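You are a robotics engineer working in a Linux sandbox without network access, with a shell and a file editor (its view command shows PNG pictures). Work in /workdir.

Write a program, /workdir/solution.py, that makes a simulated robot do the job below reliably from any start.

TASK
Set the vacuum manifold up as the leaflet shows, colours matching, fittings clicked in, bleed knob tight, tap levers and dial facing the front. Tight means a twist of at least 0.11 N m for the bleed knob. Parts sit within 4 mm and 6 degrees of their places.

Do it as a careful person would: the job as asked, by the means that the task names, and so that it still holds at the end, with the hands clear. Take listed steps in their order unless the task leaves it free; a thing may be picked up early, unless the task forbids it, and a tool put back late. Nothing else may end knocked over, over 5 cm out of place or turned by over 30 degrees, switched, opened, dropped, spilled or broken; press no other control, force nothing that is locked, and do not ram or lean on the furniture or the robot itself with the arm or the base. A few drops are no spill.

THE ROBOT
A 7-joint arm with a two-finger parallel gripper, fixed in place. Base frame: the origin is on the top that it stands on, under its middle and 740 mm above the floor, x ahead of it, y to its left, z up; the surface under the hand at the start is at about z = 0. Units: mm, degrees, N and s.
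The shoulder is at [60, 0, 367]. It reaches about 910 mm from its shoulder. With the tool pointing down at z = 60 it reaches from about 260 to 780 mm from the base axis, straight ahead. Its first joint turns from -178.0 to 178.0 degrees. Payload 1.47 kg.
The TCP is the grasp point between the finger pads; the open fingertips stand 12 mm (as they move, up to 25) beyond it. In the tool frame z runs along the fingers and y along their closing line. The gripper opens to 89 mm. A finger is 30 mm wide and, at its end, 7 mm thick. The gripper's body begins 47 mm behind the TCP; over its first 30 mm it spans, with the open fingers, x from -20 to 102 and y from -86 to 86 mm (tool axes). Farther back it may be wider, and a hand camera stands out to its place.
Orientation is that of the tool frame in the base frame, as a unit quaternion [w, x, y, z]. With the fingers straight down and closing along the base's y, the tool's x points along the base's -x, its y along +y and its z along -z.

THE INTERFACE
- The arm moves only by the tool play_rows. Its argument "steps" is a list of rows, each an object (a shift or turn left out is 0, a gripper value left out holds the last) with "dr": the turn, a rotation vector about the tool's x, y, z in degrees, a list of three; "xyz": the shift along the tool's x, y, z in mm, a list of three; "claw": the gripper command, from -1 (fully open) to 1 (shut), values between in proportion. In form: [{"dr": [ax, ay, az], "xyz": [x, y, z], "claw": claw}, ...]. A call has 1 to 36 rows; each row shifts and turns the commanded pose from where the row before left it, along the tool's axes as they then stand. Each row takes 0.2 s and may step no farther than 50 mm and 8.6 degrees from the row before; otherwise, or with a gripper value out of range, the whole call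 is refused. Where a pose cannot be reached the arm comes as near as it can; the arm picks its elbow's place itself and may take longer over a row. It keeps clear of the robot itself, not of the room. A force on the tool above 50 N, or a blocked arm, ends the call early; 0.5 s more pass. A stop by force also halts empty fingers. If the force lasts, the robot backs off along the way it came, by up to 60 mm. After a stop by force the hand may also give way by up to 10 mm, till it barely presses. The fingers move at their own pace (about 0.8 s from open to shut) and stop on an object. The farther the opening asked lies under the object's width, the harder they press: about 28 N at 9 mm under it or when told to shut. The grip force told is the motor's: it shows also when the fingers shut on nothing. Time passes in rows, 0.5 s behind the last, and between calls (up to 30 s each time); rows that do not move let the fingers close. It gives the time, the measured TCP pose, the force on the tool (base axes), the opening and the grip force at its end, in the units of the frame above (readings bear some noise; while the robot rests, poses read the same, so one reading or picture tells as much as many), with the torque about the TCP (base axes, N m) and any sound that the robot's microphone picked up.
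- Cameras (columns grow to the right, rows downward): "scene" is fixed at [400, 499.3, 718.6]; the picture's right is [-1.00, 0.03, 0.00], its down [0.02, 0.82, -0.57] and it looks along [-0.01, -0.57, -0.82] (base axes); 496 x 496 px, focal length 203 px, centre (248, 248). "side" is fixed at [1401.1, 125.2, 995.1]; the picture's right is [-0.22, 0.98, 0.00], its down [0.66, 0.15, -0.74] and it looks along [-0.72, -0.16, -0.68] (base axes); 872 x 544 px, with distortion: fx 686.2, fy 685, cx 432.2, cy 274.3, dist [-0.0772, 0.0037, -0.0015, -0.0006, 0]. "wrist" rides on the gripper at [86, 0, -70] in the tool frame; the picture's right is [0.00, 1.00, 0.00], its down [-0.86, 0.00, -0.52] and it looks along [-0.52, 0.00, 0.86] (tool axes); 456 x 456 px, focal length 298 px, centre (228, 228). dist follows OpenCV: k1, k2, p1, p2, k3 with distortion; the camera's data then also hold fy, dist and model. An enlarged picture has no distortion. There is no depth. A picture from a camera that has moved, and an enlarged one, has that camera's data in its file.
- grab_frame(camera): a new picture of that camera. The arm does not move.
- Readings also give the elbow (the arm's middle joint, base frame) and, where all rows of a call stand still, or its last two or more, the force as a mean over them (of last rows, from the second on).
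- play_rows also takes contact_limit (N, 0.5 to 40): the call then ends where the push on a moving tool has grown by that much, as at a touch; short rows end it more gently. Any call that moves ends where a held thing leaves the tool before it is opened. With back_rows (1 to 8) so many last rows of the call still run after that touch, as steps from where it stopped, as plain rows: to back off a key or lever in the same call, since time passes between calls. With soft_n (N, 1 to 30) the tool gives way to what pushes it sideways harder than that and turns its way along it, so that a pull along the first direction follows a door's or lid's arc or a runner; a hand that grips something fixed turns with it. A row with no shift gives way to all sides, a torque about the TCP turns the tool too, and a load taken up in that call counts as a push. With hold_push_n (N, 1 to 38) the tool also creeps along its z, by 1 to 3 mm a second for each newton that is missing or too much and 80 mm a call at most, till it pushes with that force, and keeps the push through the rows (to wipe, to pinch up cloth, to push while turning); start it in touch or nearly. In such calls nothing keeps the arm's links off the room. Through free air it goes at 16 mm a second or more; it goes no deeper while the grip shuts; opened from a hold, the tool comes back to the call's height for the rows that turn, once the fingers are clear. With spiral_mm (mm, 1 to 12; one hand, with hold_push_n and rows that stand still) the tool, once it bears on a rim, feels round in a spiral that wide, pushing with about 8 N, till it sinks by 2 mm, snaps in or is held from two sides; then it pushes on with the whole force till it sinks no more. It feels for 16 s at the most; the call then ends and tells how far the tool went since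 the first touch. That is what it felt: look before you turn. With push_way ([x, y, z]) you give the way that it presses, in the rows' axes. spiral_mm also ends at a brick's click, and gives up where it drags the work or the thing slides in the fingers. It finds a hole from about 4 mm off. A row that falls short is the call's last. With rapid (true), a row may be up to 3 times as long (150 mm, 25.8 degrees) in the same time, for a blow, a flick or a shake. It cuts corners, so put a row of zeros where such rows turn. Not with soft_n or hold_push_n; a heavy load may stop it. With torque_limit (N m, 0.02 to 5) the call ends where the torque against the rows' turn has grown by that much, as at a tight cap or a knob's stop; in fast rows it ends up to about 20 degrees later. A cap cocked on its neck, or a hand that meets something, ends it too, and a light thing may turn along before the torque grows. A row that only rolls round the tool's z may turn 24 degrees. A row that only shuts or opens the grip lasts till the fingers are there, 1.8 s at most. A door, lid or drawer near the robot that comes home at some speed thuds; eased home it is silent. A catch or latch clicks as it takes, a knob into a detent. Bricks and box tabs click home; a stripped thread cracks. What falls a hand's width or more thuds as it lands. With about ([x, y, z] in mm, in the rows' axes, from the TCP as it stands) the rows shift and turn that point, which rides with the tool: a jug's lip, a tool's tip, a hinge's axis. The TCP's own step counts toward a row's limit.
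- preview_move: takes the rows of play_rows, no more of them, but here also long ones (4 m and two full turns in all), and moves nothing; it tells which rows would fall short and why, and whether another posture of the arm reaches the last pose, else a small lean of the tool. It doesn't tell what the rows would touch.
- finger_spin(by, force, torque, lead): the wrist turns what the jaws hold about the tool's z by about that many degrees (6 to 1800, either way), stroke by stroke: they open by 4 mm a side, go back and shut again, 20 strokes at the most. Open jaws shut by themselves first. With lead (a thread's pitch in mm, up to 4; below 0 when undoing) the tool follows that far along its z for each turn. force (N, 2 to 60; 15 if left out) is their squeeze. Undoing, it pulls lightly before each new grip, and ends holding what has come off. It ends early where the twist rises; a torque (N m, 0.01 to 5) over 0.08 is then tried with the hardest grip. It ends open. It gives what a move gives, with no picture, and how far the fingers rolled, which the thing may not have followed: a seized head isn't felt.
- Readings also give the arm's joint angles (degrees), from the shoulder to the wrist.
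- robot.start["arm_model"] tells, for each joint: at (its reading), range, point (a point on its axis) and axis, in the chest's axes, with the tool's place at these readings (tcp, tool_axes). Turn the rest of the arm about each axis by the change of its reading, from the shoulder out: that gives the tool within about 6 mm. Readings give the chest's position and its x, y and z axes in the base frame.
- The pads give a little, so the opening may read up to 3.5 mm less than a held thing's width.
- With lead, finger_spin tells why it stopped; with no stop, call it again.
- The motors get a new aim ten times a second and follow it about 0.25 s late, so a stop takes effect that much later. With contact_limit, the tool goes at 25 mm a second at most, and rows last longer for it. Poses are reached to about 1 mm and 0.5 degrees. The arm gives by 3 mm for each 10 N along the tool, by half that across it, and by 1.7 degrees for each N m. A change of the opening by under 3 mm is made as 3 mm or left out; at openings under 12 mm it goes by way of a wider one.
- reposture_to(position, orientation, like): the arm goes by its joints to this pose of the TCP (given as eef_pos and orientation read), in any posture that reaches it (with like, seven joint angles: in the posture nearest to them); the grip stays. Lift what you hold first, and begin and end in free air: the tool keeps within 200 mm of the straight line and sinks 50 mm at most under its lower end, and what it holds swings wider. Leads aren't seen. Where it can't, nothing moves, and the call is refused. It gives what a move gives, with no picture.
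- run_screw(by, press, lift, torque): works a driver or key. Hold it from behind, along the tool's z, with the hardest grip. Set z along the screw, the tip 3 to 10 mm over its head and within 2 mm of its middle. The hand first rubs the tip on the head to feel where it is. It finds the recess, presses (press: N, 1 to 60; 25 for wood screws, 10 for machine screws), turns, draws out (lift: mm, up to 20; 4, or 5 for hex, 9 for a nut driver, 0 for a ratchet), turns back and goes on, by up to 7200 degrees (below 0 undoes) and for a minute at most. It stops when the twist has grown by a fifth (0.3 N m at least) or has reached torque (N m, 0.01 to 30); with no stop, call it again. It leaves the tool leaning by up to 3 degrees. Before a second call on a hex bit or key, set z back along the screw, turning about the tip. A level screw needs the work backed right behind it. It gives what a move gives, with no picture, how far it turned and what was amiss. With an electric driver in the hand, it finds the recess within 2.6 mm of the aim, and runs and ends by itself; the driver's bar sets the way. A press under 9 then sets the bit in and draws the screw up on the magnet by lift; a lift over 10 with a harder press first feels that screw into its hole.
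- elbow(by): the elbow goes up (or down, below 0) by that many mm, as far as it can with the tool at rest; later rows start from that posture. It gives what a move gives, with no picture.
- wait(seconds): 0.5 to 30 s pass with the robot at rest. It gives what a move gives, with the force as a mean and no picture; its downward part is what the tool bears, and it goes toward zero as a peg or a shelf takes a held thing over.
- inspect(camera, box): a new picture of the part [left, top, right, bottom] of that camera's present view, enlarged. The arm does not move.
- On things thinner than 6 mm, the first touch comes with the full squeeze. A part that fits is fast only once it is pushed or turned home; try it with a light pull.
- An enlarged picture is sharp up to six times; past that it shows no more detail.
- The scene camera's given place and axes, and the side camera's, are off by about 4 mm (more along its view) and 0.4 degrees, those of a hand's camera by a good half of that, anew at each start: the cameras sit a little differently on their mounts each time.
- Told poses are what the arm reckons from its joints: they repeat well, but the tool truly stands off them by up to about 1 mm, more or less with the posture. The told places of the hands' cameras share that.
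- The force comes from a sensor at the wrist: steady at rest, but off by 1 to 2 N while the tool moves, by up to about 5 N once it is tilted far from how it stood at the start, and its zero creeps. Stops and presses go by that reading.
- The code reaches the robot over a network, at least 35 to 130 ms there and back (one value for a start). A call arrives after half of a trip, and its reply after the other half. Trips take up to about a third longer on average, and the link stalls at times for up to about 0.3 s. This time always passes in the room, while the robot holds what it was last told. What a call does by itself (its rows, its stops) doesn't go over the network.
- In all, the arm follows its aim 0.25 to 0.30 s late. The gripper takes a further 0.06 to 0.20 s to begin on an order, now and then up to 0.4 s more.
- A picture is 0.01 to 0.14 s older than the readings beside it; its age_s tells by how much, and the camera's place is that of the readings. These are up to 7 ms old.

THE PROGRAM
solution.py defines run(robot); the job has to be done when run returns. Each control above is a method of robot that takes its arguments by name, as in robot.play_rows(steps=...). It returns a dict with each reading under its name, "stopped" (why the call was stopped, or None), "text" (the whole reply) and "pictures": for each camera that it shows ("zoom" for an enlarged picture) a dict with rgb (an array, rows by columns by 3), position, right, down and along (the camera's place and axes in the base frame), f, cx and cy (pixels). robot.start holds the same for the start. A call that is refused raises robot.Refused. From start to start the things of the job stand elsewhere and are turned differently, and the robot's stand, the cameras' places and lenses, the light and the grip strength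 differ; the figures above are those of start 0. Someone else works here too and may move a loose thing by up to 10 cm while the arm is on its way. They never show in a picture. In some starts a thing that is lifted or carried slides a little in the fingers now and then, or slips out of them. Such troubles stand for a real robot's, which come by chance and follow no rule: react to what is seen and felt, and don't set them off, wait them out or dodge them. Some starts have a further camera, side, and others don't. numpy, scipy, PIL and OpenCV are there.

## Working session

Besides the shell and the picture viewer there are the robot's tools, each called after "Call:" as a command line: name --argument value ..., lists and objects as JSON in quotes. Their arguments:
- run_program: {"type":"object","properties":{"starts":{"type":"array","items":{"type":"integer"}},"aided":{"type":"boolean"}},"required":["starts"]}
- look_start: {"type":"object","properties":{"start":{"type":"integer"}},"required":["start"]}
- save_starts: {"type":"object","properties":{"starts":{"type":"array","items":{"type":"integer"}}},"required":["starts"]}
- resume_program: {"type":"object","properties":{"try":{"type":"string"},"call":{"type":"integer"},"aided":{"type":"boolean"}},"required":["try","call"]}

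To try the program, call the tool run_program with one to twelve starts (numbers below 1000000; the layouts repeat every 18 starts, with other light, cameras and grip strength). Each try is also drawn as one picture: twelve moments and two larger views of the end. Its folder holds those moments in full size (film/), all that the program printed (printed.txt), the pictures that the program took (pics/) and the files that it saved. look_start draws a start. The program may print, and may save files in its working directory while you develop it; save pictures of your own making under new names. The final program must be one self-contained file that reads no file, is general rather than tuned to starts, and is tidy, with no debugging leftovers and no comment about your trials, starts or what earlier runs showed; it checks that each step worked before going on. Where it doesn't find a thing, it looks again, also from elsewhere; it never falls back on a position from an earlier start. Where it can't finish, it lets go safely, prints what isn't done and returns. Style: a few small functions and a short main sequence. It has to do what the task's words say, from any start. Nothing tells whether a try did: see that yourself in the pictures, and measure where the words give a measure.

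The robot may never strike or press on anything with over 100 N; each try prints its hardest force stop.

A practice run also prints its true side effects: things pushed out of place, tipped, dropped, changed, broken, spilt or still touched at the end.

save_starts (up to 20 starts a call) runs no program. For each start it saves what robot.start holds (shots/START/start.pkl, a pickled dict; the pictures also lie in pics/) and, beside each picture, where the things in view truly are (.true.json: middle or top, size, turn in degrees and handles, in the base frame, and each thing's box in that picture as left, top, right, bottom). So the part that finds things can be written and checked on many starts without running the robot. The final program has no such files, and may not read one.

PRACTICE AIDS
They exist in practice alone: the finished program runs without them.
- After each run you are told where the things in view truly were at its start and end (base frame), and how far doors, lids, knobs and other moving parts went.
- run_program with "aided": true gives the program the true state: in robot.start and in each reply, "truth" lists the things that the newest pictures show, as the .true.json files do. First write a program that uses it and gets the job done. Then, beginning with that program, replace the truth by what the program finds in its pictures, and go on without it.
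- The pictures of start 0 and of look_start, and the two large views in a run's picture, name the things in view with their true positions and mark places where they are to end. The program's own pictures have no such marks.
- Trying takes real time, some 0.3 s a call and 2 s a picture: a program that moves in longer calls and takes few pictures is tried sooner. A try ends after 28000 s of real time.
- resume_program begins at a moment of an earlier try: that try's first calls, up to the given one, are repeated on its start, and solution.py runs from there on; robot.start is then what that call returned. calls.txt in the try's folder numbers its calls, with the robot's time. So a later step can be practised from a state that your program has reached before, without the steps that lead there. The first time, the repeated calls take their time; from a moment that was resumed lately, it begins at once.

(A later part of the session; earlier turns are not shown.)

```bash
cd /workdir; cat src/e_room.py src/f_station.py src/g_plan.py
```

```text
# ---------------------------------------------------------------- keeping clear

CORNERS = np.array(list(itertools.product((0, 1), repeat=3)))


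def hand_floor(pose, opening):
    """The height of the hand's lowest point."""
    corners = hand_boxes(opening)[:, np.arange(3), CORNERS].reshape(-1, 3)
    return pose[2, 3] + (corners[:, [0, 2]] @ pose[2, [0, 2]] - np.abs(corners[:, 1] * pose[2, 1])).min()


def hand_gap(pose, opening, points, most=6):
    """The least distance between the hand and the points, up to most; below 0 where they are inside it."""
    local = np.float32(pose[:3, :3].T) @ (points.T - np.float32(pose[:3, 3:]))
    local[1] = np.abs(local[1])
    for boxes in np.split(hand_boxes(opening), (2, 5, 7, 9)):
        low, high = np.float32(boxes[:, :, :1].min(0) - most), np.float32(boxes[:, :, 1:].max(0) + most)
        near = local[:, ((local > low) & (local < high)).all(0)]
        if near.size:
            beyond = np.maximum(boxes[:, :, :1] - near, near - boxes[:, :, 1:])
            most = min(most, (np.linalg.norm(np.maximum(beyond, 0), axis=1) + np.minimum(beyond.max(1), 0)).min())
        if most < 0:
            break
    return most


def overlap(thing, other):
    """Whether one of two things has its middle within the other's bounds."""
    for a, b in ((thing, other), (other, thing)):
        middle = apply(inv(b.pose), a.middle())
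        if ((middle > CLOUDS[b.kind].min(0) - 2) & (middle < CLOUDS[b.kind].max(0) + 2)).all():
            return True
    return False


class Clutter:
    """A map of whatever else stands on the bench: low where it is grey like the racks, else up to a vial's height."""

    LEVELS = {RACK_TOP: (4, 11, RACK_TOP), 35: (28, 35), 55: (45, 60)}

    def __init__(self, origin):
        self.cells = apply(origin, np.stack(np.meshgrid(np.arange(-440, 560, 2), np.arange(-380, 280, 2), 0), -1)[:, :, 0])
        self.taken = {level: np.zeros(self.cells.shape[:2], bool) for level in self.LEVELS}

    def update(self, views, known):
        masks = [cv2.dilate(silhouettes(known, view), disc(6 * view.f / view.eye[2])) for view in views]
        for level, taken in self.taken.items():
            seen, strange, free = np.zeros((3, *taken.shape), bool)
            for view, mask in zip(views, masks):
                pixels = view.project(self.cells + level * Z)
                shown = view.shows(self.cells.reshape(-1, 3) + level * Z).reshape(taken.shape)
                lower = view.paints["bench"] + (level > RACK_TOP) * (view.paints["metal"] + view.paints["black"])
                clear = lookup(lower, pixels) > 0.5
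                seen |= shown
                free |= shown & clear
                strange |= shown & (lookup(mask, pixels) == 0)
            taken[seen] = cv2.morphologyEx(np.uint8(strange & ~free), cv2.MORPH_OPEN, np.ones((3, 3)))[seen]

    def points(self):
        return [self.cells[taken] + z * Z for level, taken in self.taken.items() for z in self.LEVELS[level]]


class Room:
    """The obstacles around the hand, as points."""

    def __init__(self, arm, things, clutter=(), tried=()):
        self.arm, self.tried = arm, tried
        self.points = np.concatenate([thing.cloud() for thing in things] + list(clutter))
        self.barred = np.r_[self.points, CLOUDS["keep-out"]]
        self.tree = cKDTree(self.points)
        self.nearby = {}

    def around(self, pose):
        cell = tuple(np.round(apply(pose, (0, 0, -120)) / 40))
        if cell not in self.nearby:
            near = np.linalg.norm(self.barred - 40 * np.array(cell), axis=1) < 240
            self.nearby[cell] = np.asfortranarray(self.barred[near], np.float32)
        return self.nearby[cell]

    def gap(self, pose, opening, most=6):
        return hand_gap(pose, opening, self.around(pose), most)

    def distance(self, points, most):
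        return min(self.tree.query(points, distance_upper_bound=most)[0].min(), most)

    def arm_fits(self, joints):
        _, points, _ = self.arm.reckon(joints)
        links = np.r_[np.linspace(points[1], points[3], 5)[2:], np.linspace(points[3], points[4], 7), points[6:]]
        return self.distance(links, 80) >= 80 and links[:, 2].min() > 80

    def posture(self, pose, near=None):
        joints = self.arm.posture(pose, near)
        return joints if joints is not None and self.arm_fits(joints) else None

    def passes(self, joints, opening, load):
        """Whether the arm, with the load's points in its hand, is well clear of everything on the bench."""
        pose = self.arm.reckon(joints)[0]
        carried = apply(pose, load)
        return (min(hand_floor(pose, opening), carried[:, 2].min()) > 84 and self.gap(pose, opening, 12) >= 12
                and self.distance(carried, 12) >= 12 and self.arm_fits(joints))

    def route(self, goal, opening, load):
        """The lowest way up, across and down to a pose: the pose to rise to, and the posture to go down from."""
        last = self.arm.posture(goal)
        for height in (100, 130, 160, 200, 250, 300, 360, 420) if last is not None else ():
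            up, over = (raised(pose, max(0, height - pose[2, 3])) for pose in (self.arm.pose, goal))
            first, last_over = self.arm.posture(up, self.arm.joints), self.arm.posture(over, last)
            if last_over is not None and (first is not None or height <= self.arm.pose[2, 3]):
                first = self.arm.joints if first is None or height <= self.arm.pose[2, 3] else first
                way = np.linspace(first, last_over, int(np.abs(last_over - first).max() / 3) + 2)
                if all(self.passes(joints, opening, load) for joints in way):
                    return up, last_over
        raise Setback("there is no clear way to go")

# ---------------------------------------------------------------- the station as seen

FRAME = 456
SURE = 0.5


class Station:
    """The arm, its camera, what is known of the things, and the part that the hand holds."""

    def __init__(self, robot):
        self.arm = Arm(robot)
        self.lens, self.tint = CAMERA.copy(), None
        self.focal = robot.start["pictures"]["wrist"]["f"]
        self.manifold, self.leaflet = Thing("manifold"), Thing("leaflet")
        self.parts = [Thing("carrier"), *(Thing("vial", c) for c in COLOURS), Thing("lid"), Thing("knob"),
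                      Thing("nipple"), Thing("gauge"), *(Thing(k, c) for k in ("tap", "cartridge") for c in COLOURS)]
        self.things = [Thing("stand", pose=np.eye(4)), self.manifold, self.leaflet, *self.parts]
        self.held = self.grasp = self.taken_at = self.clutter = None
        self.tried = []
        self.scores = {}

    def part(self, kind, colour=""):
        return next(part for part in self.parts if part.kind == kind and part.colour in ("", colour))

    def known(self, *without):
        return [thing for thing in self.things if thing.pose is not None and thing not in (*without, self.held)]

    def room(self, *without):
        return Room(self.arm, self.known(*without))

    def cluttered_room(self, *without):
        return Room(self.arm, self.known(*without), self.clutter.points(), self.tried)

    def check_hold(self):
        """Makes sure that the held part is still between the fingers, and notes where that is."""
        if abs(self.arm.width - self.grasp.width + 1) > 3.5:
            part, self.held = self.held, None
            raise Setback(f"the fingers are {self.arm.width} mm apart and do not hold the {part}")
        self.held.pose = self.arm.pose @ inv(self.grasp.tool)

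    def travel(self, goal):
        """Takes the hand to a pose, over everything and then straight down."""
        load = apply(inv(self.grasp.tool), CLOUDS[self.held.kind][::5]) if self.held else np.zeros((1, 3))
        up, over = self.room().route(goal, self.arm.width, load)
        if up[2, 3] > self.arm.pose[2, 3] + 1:
            self.arm.move(up)
        self.arm.sweep(over)
        if self.arm.pose[2, 3] > goal[2, 3] + 3:
            self.arm.move(goal)

    def photograph(self, *boxes):
        """One view from an enlarged picture of a box, or from those of the four quarters of the frame."""
        self.arm.call("wait", seconds=0.5)
        shots = [self.arm.robot.inspect(camera="wrist", box=[int(b) for b in box])["pictures"]["zoom"] for box in boxes]
        if self.tint is None:
            self.tint = bench_tint(shots[0]["rgb"])
        tint = np.array((-0.12, -0.15)) if self.tint is None else self.tint
        tiles = [levelled(shot["rgb"], tint) for shot in shots]
        rgb = tiles[0] if len(tiles) == 1 else np.vstack([np.hstack(tiles[:2]), np.hstack(tiles[2:])])
        shot = shots[0]
        tool = frame(np.transpose([shot["right"], shot["down"], shot["along"]]), shot["position"]) @ inv(CAMERA)
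        self.arm.align(tool)
        return View(rgb, shot["f"], (shot["cx"], shot["cy"]), tool, self.lens, self.arm.width, tint)

    def wide_view(self):
        half = FRAME // 2
        return self.photograph(*[(x, y, x + half, y + half) for y in (0, half) for x in (0, half)])

    def close_view(self, points, margin=10):
        """A view enlarged so that it just shows these points and so many mm around them."""
        local = apply(inv(self.arm.pose @ self.lens), np.reshape(points, (-1, 3)))
        pixels = np.clip(FRAME / 2 + self.focal * local[:, :2] / np.maximum(local[:, 2:], 20), 0, FRAME)
        size = int(np.clip(np.ptp(pixels, axis=0).max() + 2 * margin * self.focal / local[:, 2].mean(), 76, FRAME))
        corner = np.clip((pixels.min(0) + pixels.max(0) - size) / 2, 0, FRAME - size).astype(int)
        return self.photograph((*corner, *(corner + size)))

    def aim_camera(self, point, distance, slant=0, toward=0, yaws=range(0, 360, 30)):
        """Points the camera at a point, from above or slanted toward a heading, by the shortest move."""
        room, options = self.room(), []
        for yaw in yaws:
            camera = (shift(point) @ turn(turn(Z, toward)[:3, 1], slant) @ turn(Z, yaw) @ turn(X, 180)
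                      @ shift(0, 0, -distance) @ turn(X, -8))
            pose = camera @ inv(self.lens)
            joints = room.posture(pose)
            if joints is not None and room.passes(joints, self.arm.width, np.zeros((1, 3))):
                options.append((np.abs(joints - self.arm.joints) @ (1, 1, 1, 1, 1, 1, 0.4) + abs(joints[4]), pose))
        for _, pose in sorted(options, key=lambda option: option[0]):
            with suppress(Setback):
                self.travel(pose)
                return True
        return False

    def find_manifold(self):
        self.arm.open_to(FULLY_OPEN)
        start = heading(self.arm.pose[:3, 3] - self.arm.shoulder)
        for offset, radius in itertools.product((0, 45, -45, 90, -90), (480, 600)):
            spot = self.arm.shoulder * (1, 1, 0) + radius * turn(Z, start + offset)[:3, 0]
            if self.aim_camera(spot, 600, yaws=[start + offset - 90]):
                for score, found in sightings(self.manifold, [self.wide_view()], []):
                    if score > SURE:
                        self.manifold.pose = found.pose
                        self.leaflet.pose = found.pose @ shift(0, 135, 0)
                        return
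        raise Setback("the manifold is nowhere to be seen")

    def calibrate(self):
        """Fits the camera's place on the hand to the fingers, and its aim to the manifold as seen from several sides."""
        view = self.wide_view()
        view.fingers[:] = 0
        fit(Thing("fingers", pose=view.tool), [view], (0.01,) * 6, reaches=(6, 4, 2, 1, 0.6, 0.6),
            lens=self.lens, lens_leeway=(2, 2, 4, 0.01, 0.01, 0.3))
        bar = apply(self.manifold.pose, (0, BAR_Y, BAR_TOP))
        front = heading(-self.manifold.pose[:3, 1])
        out = heading(bar - self.arm.shoulder) - 90
        views = []
        for yaw, distance, slant in ((0, 420, 0), (-130, 230, 10), (-60, 330, 15), (50, 230, 10), (130, 330, 15)):
            if self.aim_camera(bar, distance, slant, front, [out + yaw]):
                views.append(self.close_view(apply(self.manifold.pose, [(-130, -86, 0), (130, -86, 0)]), 25))
        lens = self.lens.copy()
        found = fit(self.manifold, views, reaches=(8, 5, 3, 2, 1.5, 1, 1), lens=lens,
                    lens_leeway=(0.02, 0.02, 0.05, 0.1, 0.1, 0.03))
        if len(views) < 3 or likeness_in(found, views) < SURE:
            raise Setback("the manifold is not where it seemed to be")
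        self.manifold.pose, self.lens = found.pose, lens
        return views

    def belongs(self, thing):
        """Whether a thing lies at this station; the bench goes on to others with parts of their own."""
        x, y, _ = apply(inv(self.manifold.pose), thing.middle())
        return (-460 if thing.kind in ("lid", "carrier") else -340) < x < 580 and -420 < y < 340

    def identify(self, parts, views):
        """Looks for these parts in the pictures, giving each patch to the likeliest; returns those found."""
        placed = []
        for group in ([p for p in parts if p.kind in ("lid", "carrier", "cartridge")], parts):
            others = [thing for thing in self.known() if thing not in parts or thing in placed]
            rivals = [thing for thing in others if thing in self.parts and thing.kind not in ("lid", "carrier")]
            for score, found, part in ranked((*sighting, part) for part in group if part not in placed
                                             for sighting in sightings(part, views, others, self.belongs)):
                if score > SURE and part not in placed and not any(overlap(found, other) for other in placed + rivals):
                    part.pose = found.pose
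                    placed.append(part)
                    self.scores[str(part)] = score
        return placed

    def survey(self, distance=430, spots=((-250, -40), (-30, -170), (190, -170), (370, -40), (200, 60), (-20, 60))):
        """Looks the station over from above."""
        return [self.wide_view() for x, y in spots if self.aim_camera(apply(self.manifold.pose, (x, y, 0)), distance)]

    def look_over(self, point, radius, headings=(0, 180, 270, 90, 315, 225, 45, 135), slant=17):
        """Two slanted views of a spot, from sides where nothing stands in the way."""
        room, views, used = self.room(), [], []
        for toward in np.add(headings, heading(self.manifold.pose[:3, 0])):
            sight = point + np.outer(np.arange(80, 200, 5), turn(turn(Z, toward)[:3, 1], slant)[:3, 2])
            if (len(views) < 2 and all(abs(wrap(toward - other)) > 80 for other in used)
                    and room.distance(sight, 12) >= 12 and self.aim_camera(point, 160 + radius, slant, toward)):
                views.append(self.close_view(point, radius))
                used.append(toward)
        if not views and self.aim_camera(point, 200 + radius):
            views.append(self.close_view(point, radius))
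        return views

    def locate(self, part):
        """Finds just where a loose part lies now; returns the views of it."""
        for attempt in range(4):
            if part.pose is not None:
                views = self.look_over(part.middle(), 160 if part.kind in ("lid", "carrier") else 105)
                before = part.middle()
                if self.identify([part], views):
                    if np.linalg.norm(part.middle() - before) < 25:
                        self.clutter.update(views, self.known())
                        return views
                    continue
                if self.aim_camera(before, 380) and self.identify([part], [self.wide_view()]):
                    continue
            part.pose = None
            self.identify([part], self.survey(330, [(x, y) for x in range(-280, 500, 180) for y in (-200, 40)]))
        raise Setback(f"the {part} is nowhere to be seen")

    def take_stock(self):
        self.find_manifold()
        views = self.calibrate()
        views = self.survey()
        self.leaflet.pose = fit(self.leaflet, views, (40, 30, 0.05, 0.02, 0.02, 5),
                                reaches=(70, 50, 30, 20, 10, 5, 2)).pose
        self.identify(self.parts, views)
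        self.clutter = Clutter(self.manifold.pose)
        self.clutter.update(views, self.known())
        return views

# ---------------------------------------------------------------- choosing grasps

# Where a part may be held: a cost, the spot between the pads, the width there, and the closing line (None: any).
HOLDS = {
    "carrier": [(0, (0, 0, 64), 16, None)],
    "lid": [(abs(x) / 25, (x, 0, 28.5), 58, Y) for x in (0, 25, -25, 45, -45, 60, -60)],
    "vial": [(0, (0, 0, 52), 18.6, None), (0.5, (0, 0, 36), 18.6, None)],
    "knob": [(0, (0, 0, 23), 27.6, None)],
    "nipple": [(0, (0, 0, 22), 16, None), (0.5, (0, 0, 36), 9, None)],
    "gauge": [(0, (0, 0, 42), 40, X)],
    "tap": [(-1, (0, -4.7, 16), 22, Y), (2, (0, 0, 29), 12.6, X)],
    "cartridge": [(0, (0, 0, 50), 17.4, None), (0, (0, 0, 38), 17.4, None)],
}
TILTS = (0, 8, 15, 30, 38, 45, 52, 60)
PAD_SPOTS = ((0, 11), (0, 8), (0, 5), (4, 9), (6, 6), (5, 3), (10, 4.5), (11, 8))
# How a part may be put down on the bench.
ASIDE = {"carrier": standing(0), "lid": standing(0), "vial": standing(0), "knob": [lying(3.1, lean=54)],
         "nipple": [lying(8)], "gauge": [lying(11, -90)], "cartridge": [lying(8.8)],
         "tap": [lying(6.3, spin) for spin in (0, 90, 180)]}
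RISES = (0, 8, 18, 35, 60)


@dataclass
class Grasp:
    """The tool's pose on a part, the width held, and the openings with which to take the part and to leave it."""
    tool: np.ndarray
    width: float
    wide: float = 0
    leave: float = 0


def slant(pose):
    return angle_between(pose[:3, 2], -Z)


def grasps(thing):
    """The ways to hold a thing as it rests now, with a cost for holding it by the pads' edge or with a slanted hand."""
    up = thing.pose[2, :3]
    for cost, spot, width, line in HOLDS[thing.kind]:
        if line is not None:
            lines = [line, -line] if abs(line @ up) < 0.3 else []
        elif abs(up[2]) > 0.98:
            lines = [turn(Z, angle)[:3, 0] for angle in range(0, 360, 15)]
        else:
            lines = [side * unit(np.cross(Z, up)) for side in (1, -1)]
        for y, tilt in itertools.product(lines, {*TILTS, *(-tilt for tilt in TILTS)}):
            z = turn(y, tilt)[:3, :3] @ unit(y * (y @ up) - up)
            for aside, depth in PAD_SPOTS[:len(PAD_SPOTS) if abs(tilt) > 20 else 3]:
                tool = frame(np.c_[np.cross(y, z), y, z], spot) @ shift(np.sign(tilt) * aside, 0, depth - fingertip(width))
                if hand_floor(thing.pose @ tool, width) > 1.2:
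                    yield cost + (tilt / 45) ** 2 + (11 - depth) / 6 + aside / 20, Grasp(tool, width)


def access(room, thing, grasp, spares):
    """The cost of having the hand on a thing, and the opening that goes past everything best; None if none does."""
    pose, options = thing.pose @ grasp.tool, []
    shut = room.gap(pose, grasp.width) * (hand_floor(pose, grasp.width) > 1)
    for cost, spare in spares:
        opening, gap = min(grasp.width + 2 * spare, FULLY_OPEN), shut
        for rise in RISES:
            if gap > 0.5:
                gap = min(gap, room.gap(raised(pose, rise), opening))
                gap *= hand_gap(inv(thing.pose) @ raised(pose, rise), opening, CLOUDS[thing.kind], 1) > 0.5
        if gap > 0.5:
            options.append((cost + 3 / gap - 0.5, opening))
        if gap == shut:
            break
    if not options or hand_gap(grasp.tool @ shift(0, 0, 2), grasp.width, CLOUDS[thing.kind], 1) < -0.5:
        return None
    joints = room.posture(pose)
    if joints is None or room.posture(raised(pose, 90), joints) is None:
        return None
    cost, opening = min(options)
    cost += 2 * sum(np.abs(untwist(inv(pose) @ failed)).max() < 20 for failed in room.tried)
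    return cost + (joints[4] / 120) ** 2 + (joints[6] / 400) ** 2, opening


def plan_transfer(room, thing, places, most=12):
    """The cheapest way to take a thing to one of the places (cost, pose): its cost, the grasp and the place."""
    costs, poses = np.array([cost for cost, _ in places]), np.array([pose for _, pose in places])
    options = []
    for cost, grasp in grasps(thing):
        tools = poses @ grasp.tool
        slants = np.degrees(np.arccos(np.clip(-tools[:, 2, 2], -1, 1)))
        totals = cost + costs + (slants / 45) ** 2
        possible = (totals < most) & (slants < 62) & (np.abs(tools[:, 2, 1]) < 0.3)
        options += [(totals[k], grasp, poses[k]) for k in np.flatnonzero(possible)]
    best, tried = (most, None, None), {}
    for cost, grasp, place in sorted(options, key=lambda option: option[0]):
        openings = []
        for pose, spares in ((place, ((0, 5), (0.3, 3))), (thing.pose, ((0, 7), (0.5, 4), (1.5, 2.5)))):
            if cost + 0.25 < best[0]:
                key = spares, np.int32(np.round(pose @ grasp.tool * (20, 20, 20, 1))).tobytes()
                if key not in tried:
                    tried[key] = access(room, thing.at(pose), grasp, spares) or (most, None)
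                cost += tried[key][0]
                openings.append(tried[key][1])
        if len(openings) == 2 and cost < best[0]:
            best = cost, Grasp(grasp.tool, grasp.width, *openings[::-1]), place
    return best


def free_spots(room, manifold, size):
    """Places on the bench, apart from each other, with the most room around them and in the easiest reach."""
    spots = apply(manifold.pose, [(x, y, 0) for x in range(-300, 440, 15) for y in range(-280, 110, 15)])
    space = cKDTree(room.points[room.points[:, 2] < 120, :2]).query(spots[:, :2])[0] - size
    merit = np.minimum(space, 70) - np.abs(np.linalg.norm(spots[:, :2] - room.arm.shoulder[:2], axis=1) - 470) / 5
    merit[space < 0] = -np.inf
    while np.isfinite(merit.max()):
        spot = spots[merit.argmax()]
        merit[np.linalg.norm(spots - spot, axis=1) < 70] = -np.inf
        yield spot


def plan_detour(room, manifold, thing, places, most):
    """The cheapest way to put a thing down somewhere from where it can then be taken to one of the places."""
    for spot in itertools.islice(free_spots(room, manifold, 30), 5):
        stops = []
        for rest, yaw in itertools.product(ASIDE[thing.kind], range(0, 360, 360 if thing.kind == "vial" else 30)):
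            moved = thing.at(turn(Z, yaw) @ rest)
            moved.pose = shift((spot - moved.middle()) * (1, 1, 0)) @ moved.pose
            if room.distance(moved.cloud(), 12) >= 12:
                cost, grasp, _ = plan_transfer(room, moved, places)
                stops += [(cost, moved.pose)] if grasp else []
        plan = plan_transfer(room, thing, stops, most) if stops else (most, None, None)
        if plan[1]:
            return plan
    return most, None, None
```

```bash
cd /workdir; cat src/h_steps.py; cat dev/hooks.py dev/full.py
```

```text
# ---------------------------------------------------------------- handling the parts

# For each kind: what takes it, the height of its foot there when it is home, and how far the foot is then sunk in.
SEATS = {
    "carrier": ("manifold", TANK_FLOOR, TANK_RIM - TANK_FLOOR),
    "vial": ("carrier", 4, 28),
    "lid": ("manifold", TANK_RIM - 21, 21),
    "knob": ("manifold", BAR_TOP - 7, 7),
    "nipple": ("manifold", BAR_TOP - 12, 12),
    "gauge": ("manifold", BAR_TOP - 11, 11),
    "tap": ("lid", 43 - 8, 8),
    "cartridge": ("tap", 35 - 8, 8),
}
# The parts that have to face the front: how far down the fingertips go to turn them, and the width there.
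FLATS = {"gauge": ((0, 0, 50), 22), "tap": ((0, -4.7, 12), 22)}


def host(station, part):
    kind = SEATS[part.kind][0]
    return station.manifold if kind == "manifold" else station.part(kind, part.colour)


def seat(station, part):
    """The part's pose when it is home."""
    x, y = (BAR_X[part.kind], BAR_Y) if part.kind in BAR_X else (0, 0)
    if part.kind in ("vial", "tap"):
        x = PORT_X[part.colour]
    return host(station, part).pose @ shift(x, y, SEATS[part.kind][1])


def places(station, part):
    """The poses in which to put the part in, with a cost where it would have to be turned afterwards."""
    angles = {"lid": [0], "carrier": [0, 180]}.get(part.kind, range(0, 360, 15))
    return [(5 * (angle != 0 and part.kind in FLATS), seat(station, part) @ turn(Z, angle)) for angle in angles]


def in_hole(station, part):
    return part.pose is not None and np.linalg.norm((part.pose - seat(station, part))[:3, 3]) < 7


def askew(station, part):
    """By how much a part that has to face the front is turned from it."""
    return heading((inv(seat(station, part)) @ part.pose)[:3, 0]) * (part.kind in FLATS)


def move_with_fittings(station, thing, pose):
    for part in station.parts:
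        if host(station, part) is thing and in_hole(station, part):
            move_with_fittings(station, part, pose @ inv(thing.pose) @ part.pose)
    thing.pose = pose


def sight_hole(station, part):
    """Measures where the part's hole is now: the lid and the carrier have play, and the manifold stands loose."""
    base = station.part("lid") if part.kind == "cartridge" else host(station, part)
    hole = apply(seat(station, part), (0, 0, SEATS[part.kind][2]))
    if part.kind in ("carrier", "lid"):
        hole = apply(base.pose, (0, BAR_Y, BAR_TOP))
    station.arm.open_to(FULLY_OPEN)
    views = station.look_over(hole, 85, (0, 180, 270, 90), 10)
    found = fit(base, views, (3, 3, 0.05, 0.02, 0.02, 1))
    note_host(station, base, found, views)
    move_with_fittings(station, base, found.pose)


def grip(station, part, grasp):
    """Goes down onto a part from just above it and shuts the fingers on it."""
    arm, pose = station.arm, part.pose @ grasp.tool
    station.tried.append(pose)
    arm.move(raised(pose, 12), 10, contact_limit=8)
    arm.move(pose, 3, contact_limit=8)
    arm.open_to(0)
    station.held, station.grasp, station.taken_at = part, grasp, arm.pose
    grasp.tool = grasp.tool @ twist(untwist(inv(pose) @ arm.pose) * (1, 0, 1, 0, 1, 0))
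    try:
        station.check_hold()
    except Setback:
        arm.open_to(grasp.wide)
        raise


def hover(station, part, grasp):
    station.arm.open_to(grasp.wide)
    pose = part.pose @ grasp.tool
    station.travel(raised(pose, max(50, 95 - hand_floor(pose, grasp.wide))))


def pick(station, part, grasp, views):
    hover(station, part, grasp)
    view = station.close_view(part.cloud())
    found = resting_fit(part, views + [view], (3, 1.5, 0.8))
    if likeness_in(found, [view]) < 0.4:
        raise Setback(f"the {part} has moved")
    part.pose = found.pose
    grip(station, part, grasp)
    note_grip(station)
    station.arm.move(raised(station.arm.pose, 15), 5)


def check_grasp(station):
    """Sees how the part sits in the fingers now."""
    part, arm = station.held, station.arm
    station.check_hold()
    view = station.close_view(part.cloud())
    firm = fit(part, [view], (0.3, 0.1, 0.3, 0.1, 0.1, 0.1), arm.pose[:3, :3], (2, 1, 0.8))
    slid = fit(part, [view], (3, 0.1, 3, 0.1, 4, 0.1), arm.pose[:3, :3])
    note_grasp(station, view, part, firm, slid)


def carry(station, place, height):
    """Brings the held part to a height above a place."""
    station.travel(raised(place @ station.grasp.tool, max(height + 20, 107 - place[2, 3])))
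    check_grasp(station)
    station.arm.move(raised(place @ station.grasp.tool, height), 10, contact_limit=6)


def lower(station, place, pace=2):
    """Lowers the held part till it touches something, and returns its height above the place."""
    arm = station.arm
    station.check_hold()
    if arm.slide(raised(arm.pose, place[2, 3] - station.held.pose[2, 3] - 6), pace, contact_limit=4):
        raise Setback(f"there is nothing under the {station.held}")
    station.check_hold()
    return station.held.pose[2, 3] - place[2, 3]


def release(station):
    arm = station.arm
    arm.open_to(station.grasp.leave)
    station.held = None
    arm.move(raised(arm.pose, 20), 5)
    arm.move(raised(arm.pose, 40))


def feel_for_thread(station):
    """Rubs the knob's stem round on the bar till the hole catches it; it sinks too little for the robot's own spiral."""
    arm = station.arm
    angles = 2.2 * np.sqrt(np.arange(72))
    way = np.c_[np.cos(angles), np.sin(angles), 0 * angles] * angles[:, None] / 5 - np.outer(np.minimum(angles / 5, 0.7), Z)
    if arm.play([{"xyz": step.tolist()} for step in np.diff(way, axis=0) @ arm.pose[:3, :3]], contact_limit=5):
        raise Setback("the knob does not find its hole")


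def work_in(arm):
    """Presses a tight fit together, harder only once it gives way. Tells whether it has sunk in."""
    top = arm.pose[2, 3]
    for force in (8, 13, 18, 24):
        if not arm.clicked() and (force < 20 or arm.pose[2, 3] < top - 2):
            arm.press(force, 10, soft_n=1.5)
            print('      ', force, round(arm.pose[2, 3] - top, 1), end='')
    sunk = arm.pose[2, 3] < top - 2
    arm.press(1, 8, soft_n=1.5)
    return sunk


def insert(station, part, place):
    """Puts the held part into its hole, trying round about if it lands on the rim."""
    arm, depth = station.arm, SEATS[part.kind][2]
    carry(station, place, depth + 4)
    save(station, f'{part} over')
    arm.heard.clear()
    for number in range(13):
        aside = shift(0.95 * number ** 0.5 * turn(Z, 137.5 * number)[:3, 0])
        arm.move(raised(aside @ place @ station.grasp.tool, depth + 4), 2, contact_limit=8)
        left = lower(station, place, 2 + depth // 10)
        note(station, place, 'down')
        if part.kind == "knob":
            feel_for_thread(station)
            note(station, place, 'felt')
            return
        if part.kind == "cartridge":
            sunk = work_in(arm)
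            note(station, place, 'worked')
            if sunk:
                return
        elif left > 3:
            arm.press(6, 10, soft_n=1)
            arm.press(1)
            note(station, place, 'soft')
            left = lower(station, place)
        if left < 3:
            return
        arm.move(raised(arm.pose, depth + 4 - left), 3, contact_limit=8)
    raise Setback(f"the {part} does not go in")


def plan(station, part):
    """The grasp with which to move a part, where to, and whether that is its hole rather than a stop on the way."""
    room, goals = station.cluttered_room(part), places(station, part)
    cost, grasp, place = plan_transfer(room, part, goals)
    fair = 5 + 5 * (part.kind in FLATS)
    if cost > fair and part.detours < 2:
        _, way_round, stop = plan_detour(room, station.manifold, part, goals, cost + 2 if grasp else 20)
        if way_round:
            return way_round, stop, False
    if grasp is None:
        raise Setback(f"the fingers cannot get at the {part}")
    return grasp, place, True


def bring(station, part):
    """Takes a loose part to its hole, or else to where it can be gripped better."""
    sight_hole(station, part)
    views = station.locate(part)
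    grasp, place, direct = plan(station, part)
    note_plan(station, part, grasp, place, direct)
    pick(station, part, grasp, views)
    if direct:
        insert(station, part, place)
        part.done = part.kind in ("carrier", "vial", "lid") or station.arm.clicked()
    else:
        carry(station, place, 8)
        lower(station, place)
        part.detours += 1
    release(station)
    if direct:
        part.pose = place
    station.tried.pop()


def from_above(station, part, tip, opening, yaws, turns=(0,)):
    """The tool's best pose on a part in its hole, pointing down with its tip at a spot, with room for some turns."""
    room, options = station.room(part), []
    for yaw in yaws:
        tool = shift(tip) @ turn(Z, yaw) @ turn(Y, 180) @ shift(0, 0, -fingertip(opening))
        poses = [part.pose @ turn(Z, angle) @ tool for angle in turns]
        first = room.posture(poses[0])
        if first is not None and room.posture(poses[-1], first) is not None:
            gap = min(room.gap(pose, opening, 10) for pose in poses)
            if gap > 0.5:
                options.append((gap - abs(first[6] - station.arm.joints[6]) / 200, tool))
    if not options:
        raise Setback(f"the fingers cannot get at the {part}")
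    return ranked(options)[0][1]


def turn_to_front(station, part):
    """Grips a fitting that stands loose in its hole by its flat faces, and turns it."""
    tip, width = FLATS[part.kind]
    back = np.clip(-askew(station, part), -120, 120)
    goal = part.pose @ turn(Z, back)
    tool = from_above(station, part, tip, width + 10, (0, 180), np.linspace(0, back, 13))
    grasp = Grasp(tool, width, width + 20, width + 10)
    hover(station, part, grasp)
    grip(station, part, grasp)
    station.arm.move(goal @ tool, contact_limit=15)
    station.arm.move(goal @ tool, contact_limit=15)
    note(station, goal, 'turned')
    release(station)
    part.pose = goal
    station.tried.pop()


def push_home(station, part):
    """Presses a fitting into its hole with the shut fingertips, no harder than it takes to click."""
    arm = station.arm
    pose = part.pose @ from_above(station, part, (0, 0, CLOUDS[part.kind][:, 2].max()), 0, range(0, 360, 30))
    arm.open_to(0)
    station.travel(raised(pose, 60))
    arm.move(raised(pose, 12), 10, contact_limit=5)
    arm.heard.clear()
    if arm.slide(raised(pose, -5), 2, contact_limit=3) or arm.pose[2, 3] > pose[2, 3] + 6:
        part.pose = None
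        raise Setback(f"the {part} does not stand in its hole")
    for force in (12, 20, 28, 34, 38, 38):
        if not part.done:
            arm.press(force, 7, soft_n=2)
            part.done = arm.clicked()
            last = force, (arm.pose - pose)[:3, 3].round(1)
    note(station, None, f'pushed {last}')
    arm.press(1, 8, soft_n=2)
    arm.move(raised(arm.pose, 50), 10)


def tighten(station, knob):
    """Screws the knob in by short strokes, for which the hand has room beside the tank."""
    arm = station.arm
    knob.pose = seat(station, knob)
    pose = knob.pose @ from_above(station, knob, (0, 0, 18), 42, (90, 270), (-20, 20))
    arm.open_to(42)
    station.travel(raised(pose, 70))
    arm.move(raised(pose, 4), 6, contact_limit=8)
    for stroke in range(70):
        arm.move(raised(pose, max(4 - stroke / 9, 0)) @ turn(Z, -20), contact_limit=10)
        arm.call("finger_spin", by=40, force=15, torque=0.15, lead=1)
        if "torque asked for" in arm.text:
            knob.done = True
            note(station, None, f'tight after {stroke}')
            break
    arm.move(pose, contact_limit=10)
    arm.move(raised(pose, 70), 10)
    if not knob.done:
        knob.pose = None
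        raise Setback("the knob does not get tight")


def back_off(station):
    """After a setback: puts a part that is still held back where it came from, and lifts the hand clear."""
    arm, part = station.arm, station.held
    with suppress(Setback):
        if part:
            station.check_hold()
            if np.linalg.norm((arm.pose - station.taken_at)[:2, 3]) > 5:
                arm.move(raised(arm.pose, 30), 4)
                station.travel(raised(station.taken_at, 50))
            arm.slide(raised(station.taken_at, -2), 3, contact_limit=4)
            station.check_hold()
    station.held = None
    with suppress(Setback):
        if part:
            arm.open_to(station.grasp.wide)
        arm.move(raised(arm.pose, np.clip(110 - hand_floor(arm.pose, arm.width), 40, 110)), 10)
        arm.open_to(FULLY_OPEN)


def install(station, part):
    for _ in range(7):
        try:
            if not in_hole(station, part):
                bring(station, part)
            elif part.kind == "knob":
                tighten(station, part)
            elif abs(askew(station, part)) > 3:
                turn_to_front(station, part)
            else:
                push_home(station, part)
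            if part.done:
                confirm(station, part)
                return
        except Setback as setback:
            print(f"{part}: {setback}")
            back_off(station)
    raise Setback(f"the {part} is not in")


def confirm(station, part):
    """Looks whether the part is home, and notes just where it is."""
    large = part.kind in ("carrier", "lid")
    station.arm.open_to(FULLY_OPEN)
    sunk = part.kind in ("carrier", "vial", "lid")
    views = station.look_over(part.middle(), 140 if large else 60, *(((0, 180, 270, 90), 10) if sunk else ((225, 315, 270, 180, 0), 40)))
    found = fit(part, views, (4, 4, 3, 0.5, 0.5, 2 if large else 6))
    note_seen(station, part, found, views)
    if large:
        part.pose = found.pose
import pickle, time
np.set_printoptions(precision=2, suppress=True, linewidth=200)
def overlay(view,things,k=1):
    im=cv2.resize(np.clip(view.rgb,0,255).astype(np.uint8),None,fx=k,fy=k,interpolation=cv2.INTER_CUBIC)
    for t in things:
        if t is None or t.pose is None: continue
        for paint,o,_ in draw(t,view):
            if paint!='any': cv2.polylines(im,[np.int32(np.clip((o+.5)*k-.5,-9000,9000)*16)],True,(255,0,255),1,cv2.LINE_AA,4)
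    return im
N=[0]
def show(name,view,things):
    N[0]+=1; cv2.imwrite(f'v{N[0]:03d}_{name}.jpg'.replace(' ','_'),overlay(view,things)[...,::-1])
def pack(v): return (np.clip(v.rgb,0,255).astype(np.uint8),v.f,v.centre+.5,v.tool,v.opening)
class Proxy:
    def __init__(s,r,n=0): s._r=r; s.n=n; s.start=r.start; s.Refused=r.Refused
    def __getattr__(s,k):
        f=getattr(s._r,k)
        def g(**a): s.n+=1; return f(**a)
        return g
def save(st,name):
    d=dict(taken_at=st.taken_at,poses=[t.pose for t in st.things],done=[t.done for t in st.things],lens=st.lens,tint=st.tint,n=st.arm.robot.n,model=st.arm.robot.start['arm_model'],f=st.focal,
           clutter=None if st.clutter is None else {k:np.packbits(v) for k,v in st.clutter.taken.items()},origin=getattr(st,'origin',None),
           held=None if st.held is None else st.things.index(st.held),grasp=None if st.grasp is None else vars(st.grasp))
    open(f'state_{st.arm.robot.n:04d}_{name}.pkl'.replace(' ','_'),'wb').write(pickle.dumps(d))
def begin(robot):
    if 'STATE' not in globals(): return Station(Proxy(robot))
    import base64,gzip; d=pickle.loads(gzip.decompress(base64.b64decode(STATE))); p=Proxy(robot,d['n']); p.start=dict(robot.start,arm_model=d['model'],pictures={'wrist':{'f':d['f']}})
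    st=Station(p); st.lens,st.tint=d['lens'],d['tint']
    for t,a,b in zip(st.things,d['poses'],d['done']): t.pose,t.done=a,b
    if d['held'] is not None: st.held,st.grasp=st.things[d['held']],Grasp(**d['grasp'])
    st.clutter=Clutter(st.manifold.pose); st.taken_at=d.get('taken_at')
    for k,v in (d.get('clutter') or {}).items(): t=st.clutter.taken[k]; t[:]=np.unpackbits(v)[:t.size].reshape(t.shape)
    return st
def extra(text):
    return ' | '.join(l for l in text.split('\n') if l.split(':')[0] not in('eef_pos','orientation','contact_force','moment','grip_width','grasp_force','joint angles','elbow','chest position','chest axes','joints allow a turn about the tool\'s z of'))
def showpts(name,view,pts,things=()):
    im=overlay(view,things)
    for P in pts:
        for u,v in view.project(P).round().astype(int):
            if 0<=u<im.shape[1] and 0<=v<im.shape[0]: im[v,u]=(255,255,0) if P[0,2]<20 else (255,0,0)
    N[0]+=1; cv2.imwrite(f'v{N[0]:03d}_{name}.jpg'.replace(' ','_'),im[...,::-1])


def left(st,place): return (inv(st.manifold.pose)[:3,:3]@(st.arm.pose@inv(st.grasp.tool)-place)[:3,3])
def brief(t):
    t=extra(t)
    for a,b in (("the force on the tool changed by as much as was asked; the commanded pose now lies on the row's line, as far along as the tool got",'touch'),('; the commanded pose is now the measured one',''),('it sank and bears again, or is held from two sides','sank'),('the tool went since the first touch','went'),('stopped in row','row')): t=t.replace(a,b)
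    return ' | '.join(x for x in t.split(' | ') if not x.startswith(('t:','mean force')))
def note(st,place,tag): print('   ',tag,'' if place is None else left(st,place).round(1),'F',st.arm.force,'w',st.arm.width,brief(st.arm.text)[:200])
def note_plan(st,part,g,place,direct): print(f'{part} #{st.arm.robot.n}','direct' if direct else 'DETOUR','slants %.0f %.0f'%(slant(part.pose@g.tool),slant(place@g.tool)),'w',g.width,g.wide,'lik %.2f'%st.scores.get(str(part),0))
def note_grasp(st,view,part,firm,slid):
    T=st.arm.pose; f=lambda t: np.r_[T[:3,:3].T@(t.middle()-part.middle()),untwist(inv(T)@t.pose@inv(part.pose)@T)[4]][[0,2,3]].round(1)
    print('    held %.2f firm'%edge_support(part,view),f(firm),'%.2f slid'%edge_support(firm,view),f(slid),'%.2f lik %.2f'%(edge_support(slid,view),likeness(firm,view)[0]))
    show(f'{part} held',view,[firm]); keep('held',st,part,[view])
def note_seen(st,part,found,views):
    print('    seen',untwist(inv(seat(st,part))@found.pose).round(1),'lik %.2f'%likeness_in(found,views),len(views))
    for v in views: show(f'{part} seen',v,[found])
    keep('seen',st,part,views)
def keep(tag,st,part,views):
    pickle.dump(dict(kind=part.kind,colour=part.colour,pose=part.pose,lens=st.lens,tint=st.tint,views=[pack(v) for v in views],poses=[t.pose for t in st.things]),open(f'k{st.arm.robot.n:04d}_{tag}_{part}.pkl'.replace(' ','_'),'wb'))
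def note_host(st,base,found,views):
    print('  host',base,untwist(inv(base.pose)@found.pose)[[0,1,5]].round(1),'lik %.2f'%likeness_in(found,views),len(views)); keep('host',st,base,views)
def note_grip(st):
    st.check_hold(); v=st.close_view(st.held.cloud()); keep('grip',st,st.held,[v])
def run(robot):
    import traceback
    st=begin(robot); arm=st.arm; t0=time.time(); out=[]
    try:
        if st.manifold.pose is None:
            views=st.take_stock(); keep('stock',st,st.manifold,views)
            print('stock',[str(p) for p in st.parts if p.pose is None],'lens',untwist(inv(CAMERA)@st.lens))
        for part in st.parts:
            if not part.done and (host(st,part) is st.manifold or host(st,part).done):
                save(st,str(part))
                try: install(st,part)
                except Setback as e: print('FAILED',e); out.append(str(part))
    except Exception: traceback.print_exc(file=__import__('sys').stdout)
    back_off(st); print('\n'*40+f'calls {st.arm.robot.n} real {time.time()-t0:.0f} cpu {time.process_time():.0f} failed',out)
```

```bash
cd /workdir; cat dev/planall.py dev/scene.py dev/survey.py dev/tv.py dev/build.sh dev/state.sh dev/sub.py; ls runs /tmp/*.pkl
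```

```text
exec(open('/workdir/dev/tv.py').read())
for n in sys.argv[1:]:
    s=Station(FakeRobot(n)); P=pickle.load(open(f'/tmp/poses{n}.pkl','rb'))
    for t,p in zip(s.things,P): t.pose=p
    s.clutter=Clutter(s.manifold.pose); s.clutter.taken=pickle.load(open(f'/tmp/clut{n}.pkl','rb'))
    print('==',n,end=' ')
    for t in s.parts:
        if t.pose is not None:
            t0=time.time(); room=s.cluttered_room(t); c,g,pl=plan_transfer(room,t,places(s,t)); how=''
            if g is None or c>6+5*(t.kind in('gauge','tap')):
                d=plan_detour(room,s.manifold,t,places(s,t),16); how=f'DETOUR(direct {c:.1f})'; c,g,pl=d
            if g is None: print(t,'NONE %.0fs'%(time.time()-t0),end='; ')
            elif c>3 or how: print(f'{t}: {how} {c:.1f} sl {slant(t.pose@g.tool):.0f}/{slant(pl@g.tool):.0f} {time.time()-t0:.0f}s',end='; ')
        t.pose=seat(s,t)
    print()
exec(open('/workdir/dev/tv.py').read())
def scene(n,upto):
    s=Station(FakeRobot(n)); P=pickle.load(open(f'/tmp/poses{n}.pkl','rb'))
    for t,p in zip(s.things,P): t.pose=p
    s.clutter=Clutter(s.manifold.pose); s.clutter.taken=pickle.load(open(f'/tmp/clut{n}.pkl','rb'))
    for t in s.parts:
        if str(t)==upto: return s,t
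        t.pose=seat(s,t)
if __name__=='__main__':
    s,t=scene(sys.argv[1],sys.argv[2]); room=s.cluttered_room(t); print(apply(inv(s.manifold.pose),t.middle()),t.pose[2])
    G=list(grasps(t)); print(len(G))
    from collections import Counter
    C=Counter()
    for c,g in G:
        a=access(room,t,g,((0,7),(0.5,4),(1.5,2.5))); sl=round(slant(t.pose@g.tool))
        if sl<30: continue
        ok=[access(room,t.at(p),g,((0,5),(.3,3))) for _,p in places(s,t)[::2] if slant(p@g.tool)<62]
        C[sl,'pick',a is not None,'place',any(ok)]+=1
    for k in sorted(C): print(k,C[k])
exec(open('/workdir/dev/slipdata.py').read())
def surveys(sel):
    for f in sorted(glob.glob('runs/00[89]_start*/survey.pkl')+glob.glob('runs/0[2-9]*/k*stock*')):
        n=f.split('start')[1].split('/')[0]
        if sel and n not in sel: continue
        d=pickle.load(open(f,'rb')); s=Station(FakeRobot(n))
        if 'first' in d:
            tint=bench_tint(d['first']['rgb']); s.lens=lens_of(f.split('/')[1]); views=[mk(d[u],tint,s.lens) for u in(-230,50,330)]
            s.manifold.pose=sightings(s.manifold,views,[])[0][1].pose
        else:
            s.lens=lens_of(f.split('/')[1]) if int(f[5:8])<30 else d['lens']; views=[unpack(p,s.lens,d['tint']) for p in d['views']]; s.manifold.pose=d['M'] if 'M' in d else d['pose']; tint=d['tint']
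        s.tint=tint; yield n,s,views
if __name__=='__main__':
  for n,s,views in surveys(sys.argv[1:]):
    t0=time.time(); s.leaflet.pose=s.manifold.pose@shift(0,135,0)
    s.leaflet.pose=fit(s.leaflet,views,(40,30,.05,.02,.02,5),reaches=(70,50,30,20,10,5,2)).pose
    print('==',n,'leaflet',untwist(inv(s.manifold.pose)@s.leaflet.pose)[[0,1,5]].round(),'%.2f'%np.mean([edge_support(s.leaflet,v,2) for v in views])); s.identify(s.parts,views); out=[]
    for t in s.parts:
        if t.pose is None: out.append(f'{t} NONE'); continue
        e=truth_err(n,t)
        if e is None or s.scores[str(t)]<.62 or np.linalg.norm(e[:2])>7: out.append(f'{t.colour[:1]}{t.kind[:4]} {s.scores[str(t)]:.2f}'+(f' !!{np.linalg.norm(e[:2]):.0f}' if e is not None and np.linalg.norm(e[:2])>7 else '')+(f' {apply(inv(s.manifold.pose),t.middle()).round()} lean {angle_between(t.pose[:3,2],Z):.0f}' if e is None else ''))
    print('  ','; '.join(out),'t',round(time.time()-t0))
    mont([overlay(v,s.things) for v in views],f'/tmp/o{n}.png',3,640)
    pickle.dump([t.pose for t in s.things],open(f'/tmp/poses{n}.pkl','wb'))
    s.clutter=Clutter(s.manifold.pose); s.clutter.update(views,s.known()); pickle.dump(s.clutter.taken,open(f'/tmp/clut{n}.pkl','wb'))
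    cv2.imwrite(f'/tmp/c{n}.png',clutmap(s)[...,::-1])
import sys,pickle,glob,json,time
for f in sorted(glob.glob('/workdir/src/*.py')): exec(compile(open(f).read(),f,'exec'))
exec(open('/workdir/dev/hooks.py').read())
sys.path.insert(0,'/workdir/dev')
from mont import mont
TRUTH=json.load(open('/workdir/dev/truth.json'))
def mk(tiles,tint,lens=CAMERA,opening=88.8):
    p=tiles[0]; tool=frame(np.stack([p['right'],p['down'],p['along']],1),p['position'])@inv(CAMERA)
    t=[levelled(q['rgb'],tint) for q in tiles]
    rgb=t[0] if len(t)==1 else np.concatenate([np.concatenate(t[:2],1),np.concatenate(t[2:],1)])
    return View(rgb,p['f'],(p['cx'],p['cy']),tool,lens,opening,tint)
def unpack(p,lens,tint): return View(p[0].astype(np.float32),p[1],p[2],p[3],lens,p[4],tint)
NAMES={'carrier':'vial carrier','lid':'manifold lid','nipple':'brass hose nipple','gauge':'small dial gauge'}
def truth_err(s,t):
    n=NAMES.get(t.kind,str(t)); T=TRUTH[str(int(s)%18)]
    if n not in T: return None
    return t.middle()-T[n]['centre']
class FakeRobot:
    def __init__(s,n): s.start=pickle.load(open(f'/workdir/shots/{int(n)%18}/start.pkl','rb'))
def pic(run,name,lens=CAMERA,tint=np.array([-.11,-.08]),opening=88):
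    from PIL import Image
    d=json.load(open(f'/workdir/runs/{run}/pics/{name}.json')); d['rgb']=np.array(Image.open(f'/workdir/runs/{run}/pics/{name}.png').convert('RGB'))
    return mk([d],tint,lens,opening)
def state(run,pat):
    d=pickle.load(open(sorted(glob.glob(f'/workdir/runs/{run}/state_*{pat}*.pkl'))[0],'rb')); s=Station(FakeRobot(run.split('start')[1])); s.lens,s.tint=d['lens'],d['tint']
    for t,a,b in zip(s.things,d['poses'],d['done']): t.pose,t.done=a,b
    if d['held'] is not None: s.held,s.grasp=s.things[d['held']],Grasp(**d['grasp'])
    s.n=d['n']; return s
def rectify(view,T,xr,yr,k=8,grid=5):
    "picture on the x-y plane of frame T"
    xs=np.arange(xr[0],xr[1],1/k);ys=np.arange(yr[1],yr[0],-1/k)
    P=apply(T,np.stack(np.meshgrid(xs,ys,0),-1)[:,:,0]); uv=np.float32(view.project(P))
    im=cv2.remap(np.uint8(np.clip(view.rgb,0,255)),uv[...,0],uv[...,1],cv2.INTER_CUBIC); ov=im.copy()
    for x in range(int(np.ceil(xr[0]/grid))*grid,int(xr[1])+1,grid): u=int(round((x-xr[0])*k)); cv2.line(ov,(u,0),(u,im.shape[0]),(255,0,255),1)
    for y in range(int(np.ceil(yr[0]/grid))*grid,int(yr[1])+1,grid): v=int(round((yr[1]-y)*k)); cv2.line(ov,(0,v),(im.shape[1],v),(255,0,255),1)
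    im=cv2.addWeighted(im,.65,ov,.35,0)
    for x in range(int(np.ceil(xr[0]/grid/2))*grid*2,int(xr[1])+1,2*grid): cv2.putText(im,str(x),(int((x-xr[0])*k)+2,im.shape[0]-4),0,.4,(255,0,255),1)
    for y in range(int(np.ceil(yr[0]/grid/2))*grid*2,int(yr[1])+1,2*grid): cv2.putText(im,str(y),(2,int((yr[1]-y)*k)-2),0,.4,(255,0,255),1)
    return im
def fullstate(run,pat,k=0):
    f=sorted(glob.glob(f'/workdir/runs/{run}/state_*{pat}*.pkl'))[k]; d=pickle.load(open(f,'rb')); s=state(run,f.split('state_')[1][:-4]); s.clutter=Clutter(s.manifold.pose)
    for k,v in (d.get('clutter') or {}).items(): t=s.clutter.taken[k]; t[:]=np.unpackbits(v)[:t.size].reshape(t.shape)
    return s
def clutmap(s,k=1):
    im=np.zeros((330,500,3),np.uint8)
    for i,l in enumerate(s.clutter.taken): im[...,i]=255*s.clutter.taken[l]
    for t in s.known():
        q=np.round((apply(inv(s.manifold.pose),t.cloud())[:,:2]+(440,380))/2).astype(int); q=q[(q>=0).all(1)&(q<(500,330)).all(1)]; im[q[:,1],q[:,0]]=np.maximum(im[q[:,1],q[:,0]],70)
    return cv2.resize(im[::-1],None,fx=k,fy=k,interpolation=cv2.INTER_NEAREST)
#!/bin/bash
# usage: build.sh [extra dev files...]
cd /workdir; python3 - "$@" <<'P'
import sys,glob
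fs=sorted(glob.glob('src/*.py'))+sys.argv[1:]
open('solution.py','w').write('\n\n\n'.join(open(f).read().strip('\n') for f in fs)+'\n')
P
python3 -c "import ast;ast.parse(open('/workdir/solution.py').read())" && wc -l solution.py
#!/bin/bash
# state.sh file.pkl -> /tmp/state.py
echo "STATE='$(gzip -c $1 | base64 -w0)'" > /tmp/state.py; echo $1
def sub(f,a,b,n=1):
    f='/workdir/src/'+f if '/' not in f else f
    s=open(f).read(); assert a in s,(f,a); open(f,'w').write(s.replace(a,b,n))
/tmp/clut0.pkl
/tmp/clut1.pkl
/tmp/clut10.pkl
/tmp/clut11.pkl
/tmp/clut13.pkl
/tmp/clut14.pkl
/tmp/clut15.pkl
/tmp/clut17.pkl
/tmp/clut2.pkl
/tmp/clut3.pkl
/tmp/clut5.pkl
/tmp/clut8.pkl
/tmp/clut9.pkl
/tmp/poses0.pkl
/tmp/poses1.pkl
/tmp/poses10.pkl
/tmp/poses11.pkl
/tmp/poses13.pkl
/tmp/poses14.pkl
/tmp/poses15.pkl
/tmp/poses17.pkl
/tmp/poses2.pkl
/tmp/poses3.pkl
/tmp/poses5.pkl
/tmp/poses8.pkl
/tmp/poses9.pkl

runs:
002_start0
003_start0
004_start0
005_start0
006_start0
007_start0
008_start1
008_start11
008_start13
008_start14
008_start2
008_start3
008_start5
008_start8
009_start0
010_start0
011_start0
012_start0
013_start0
014_start0
015_start0
016_start0
017_start0
018_start0
019_start0
020_start0
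021_start0
022_start0
023_start0
024_start0
025_start0
026_start0
027_start0
028_start0
029_start10
029_start15
029_start17
029_start9
032_start9
```

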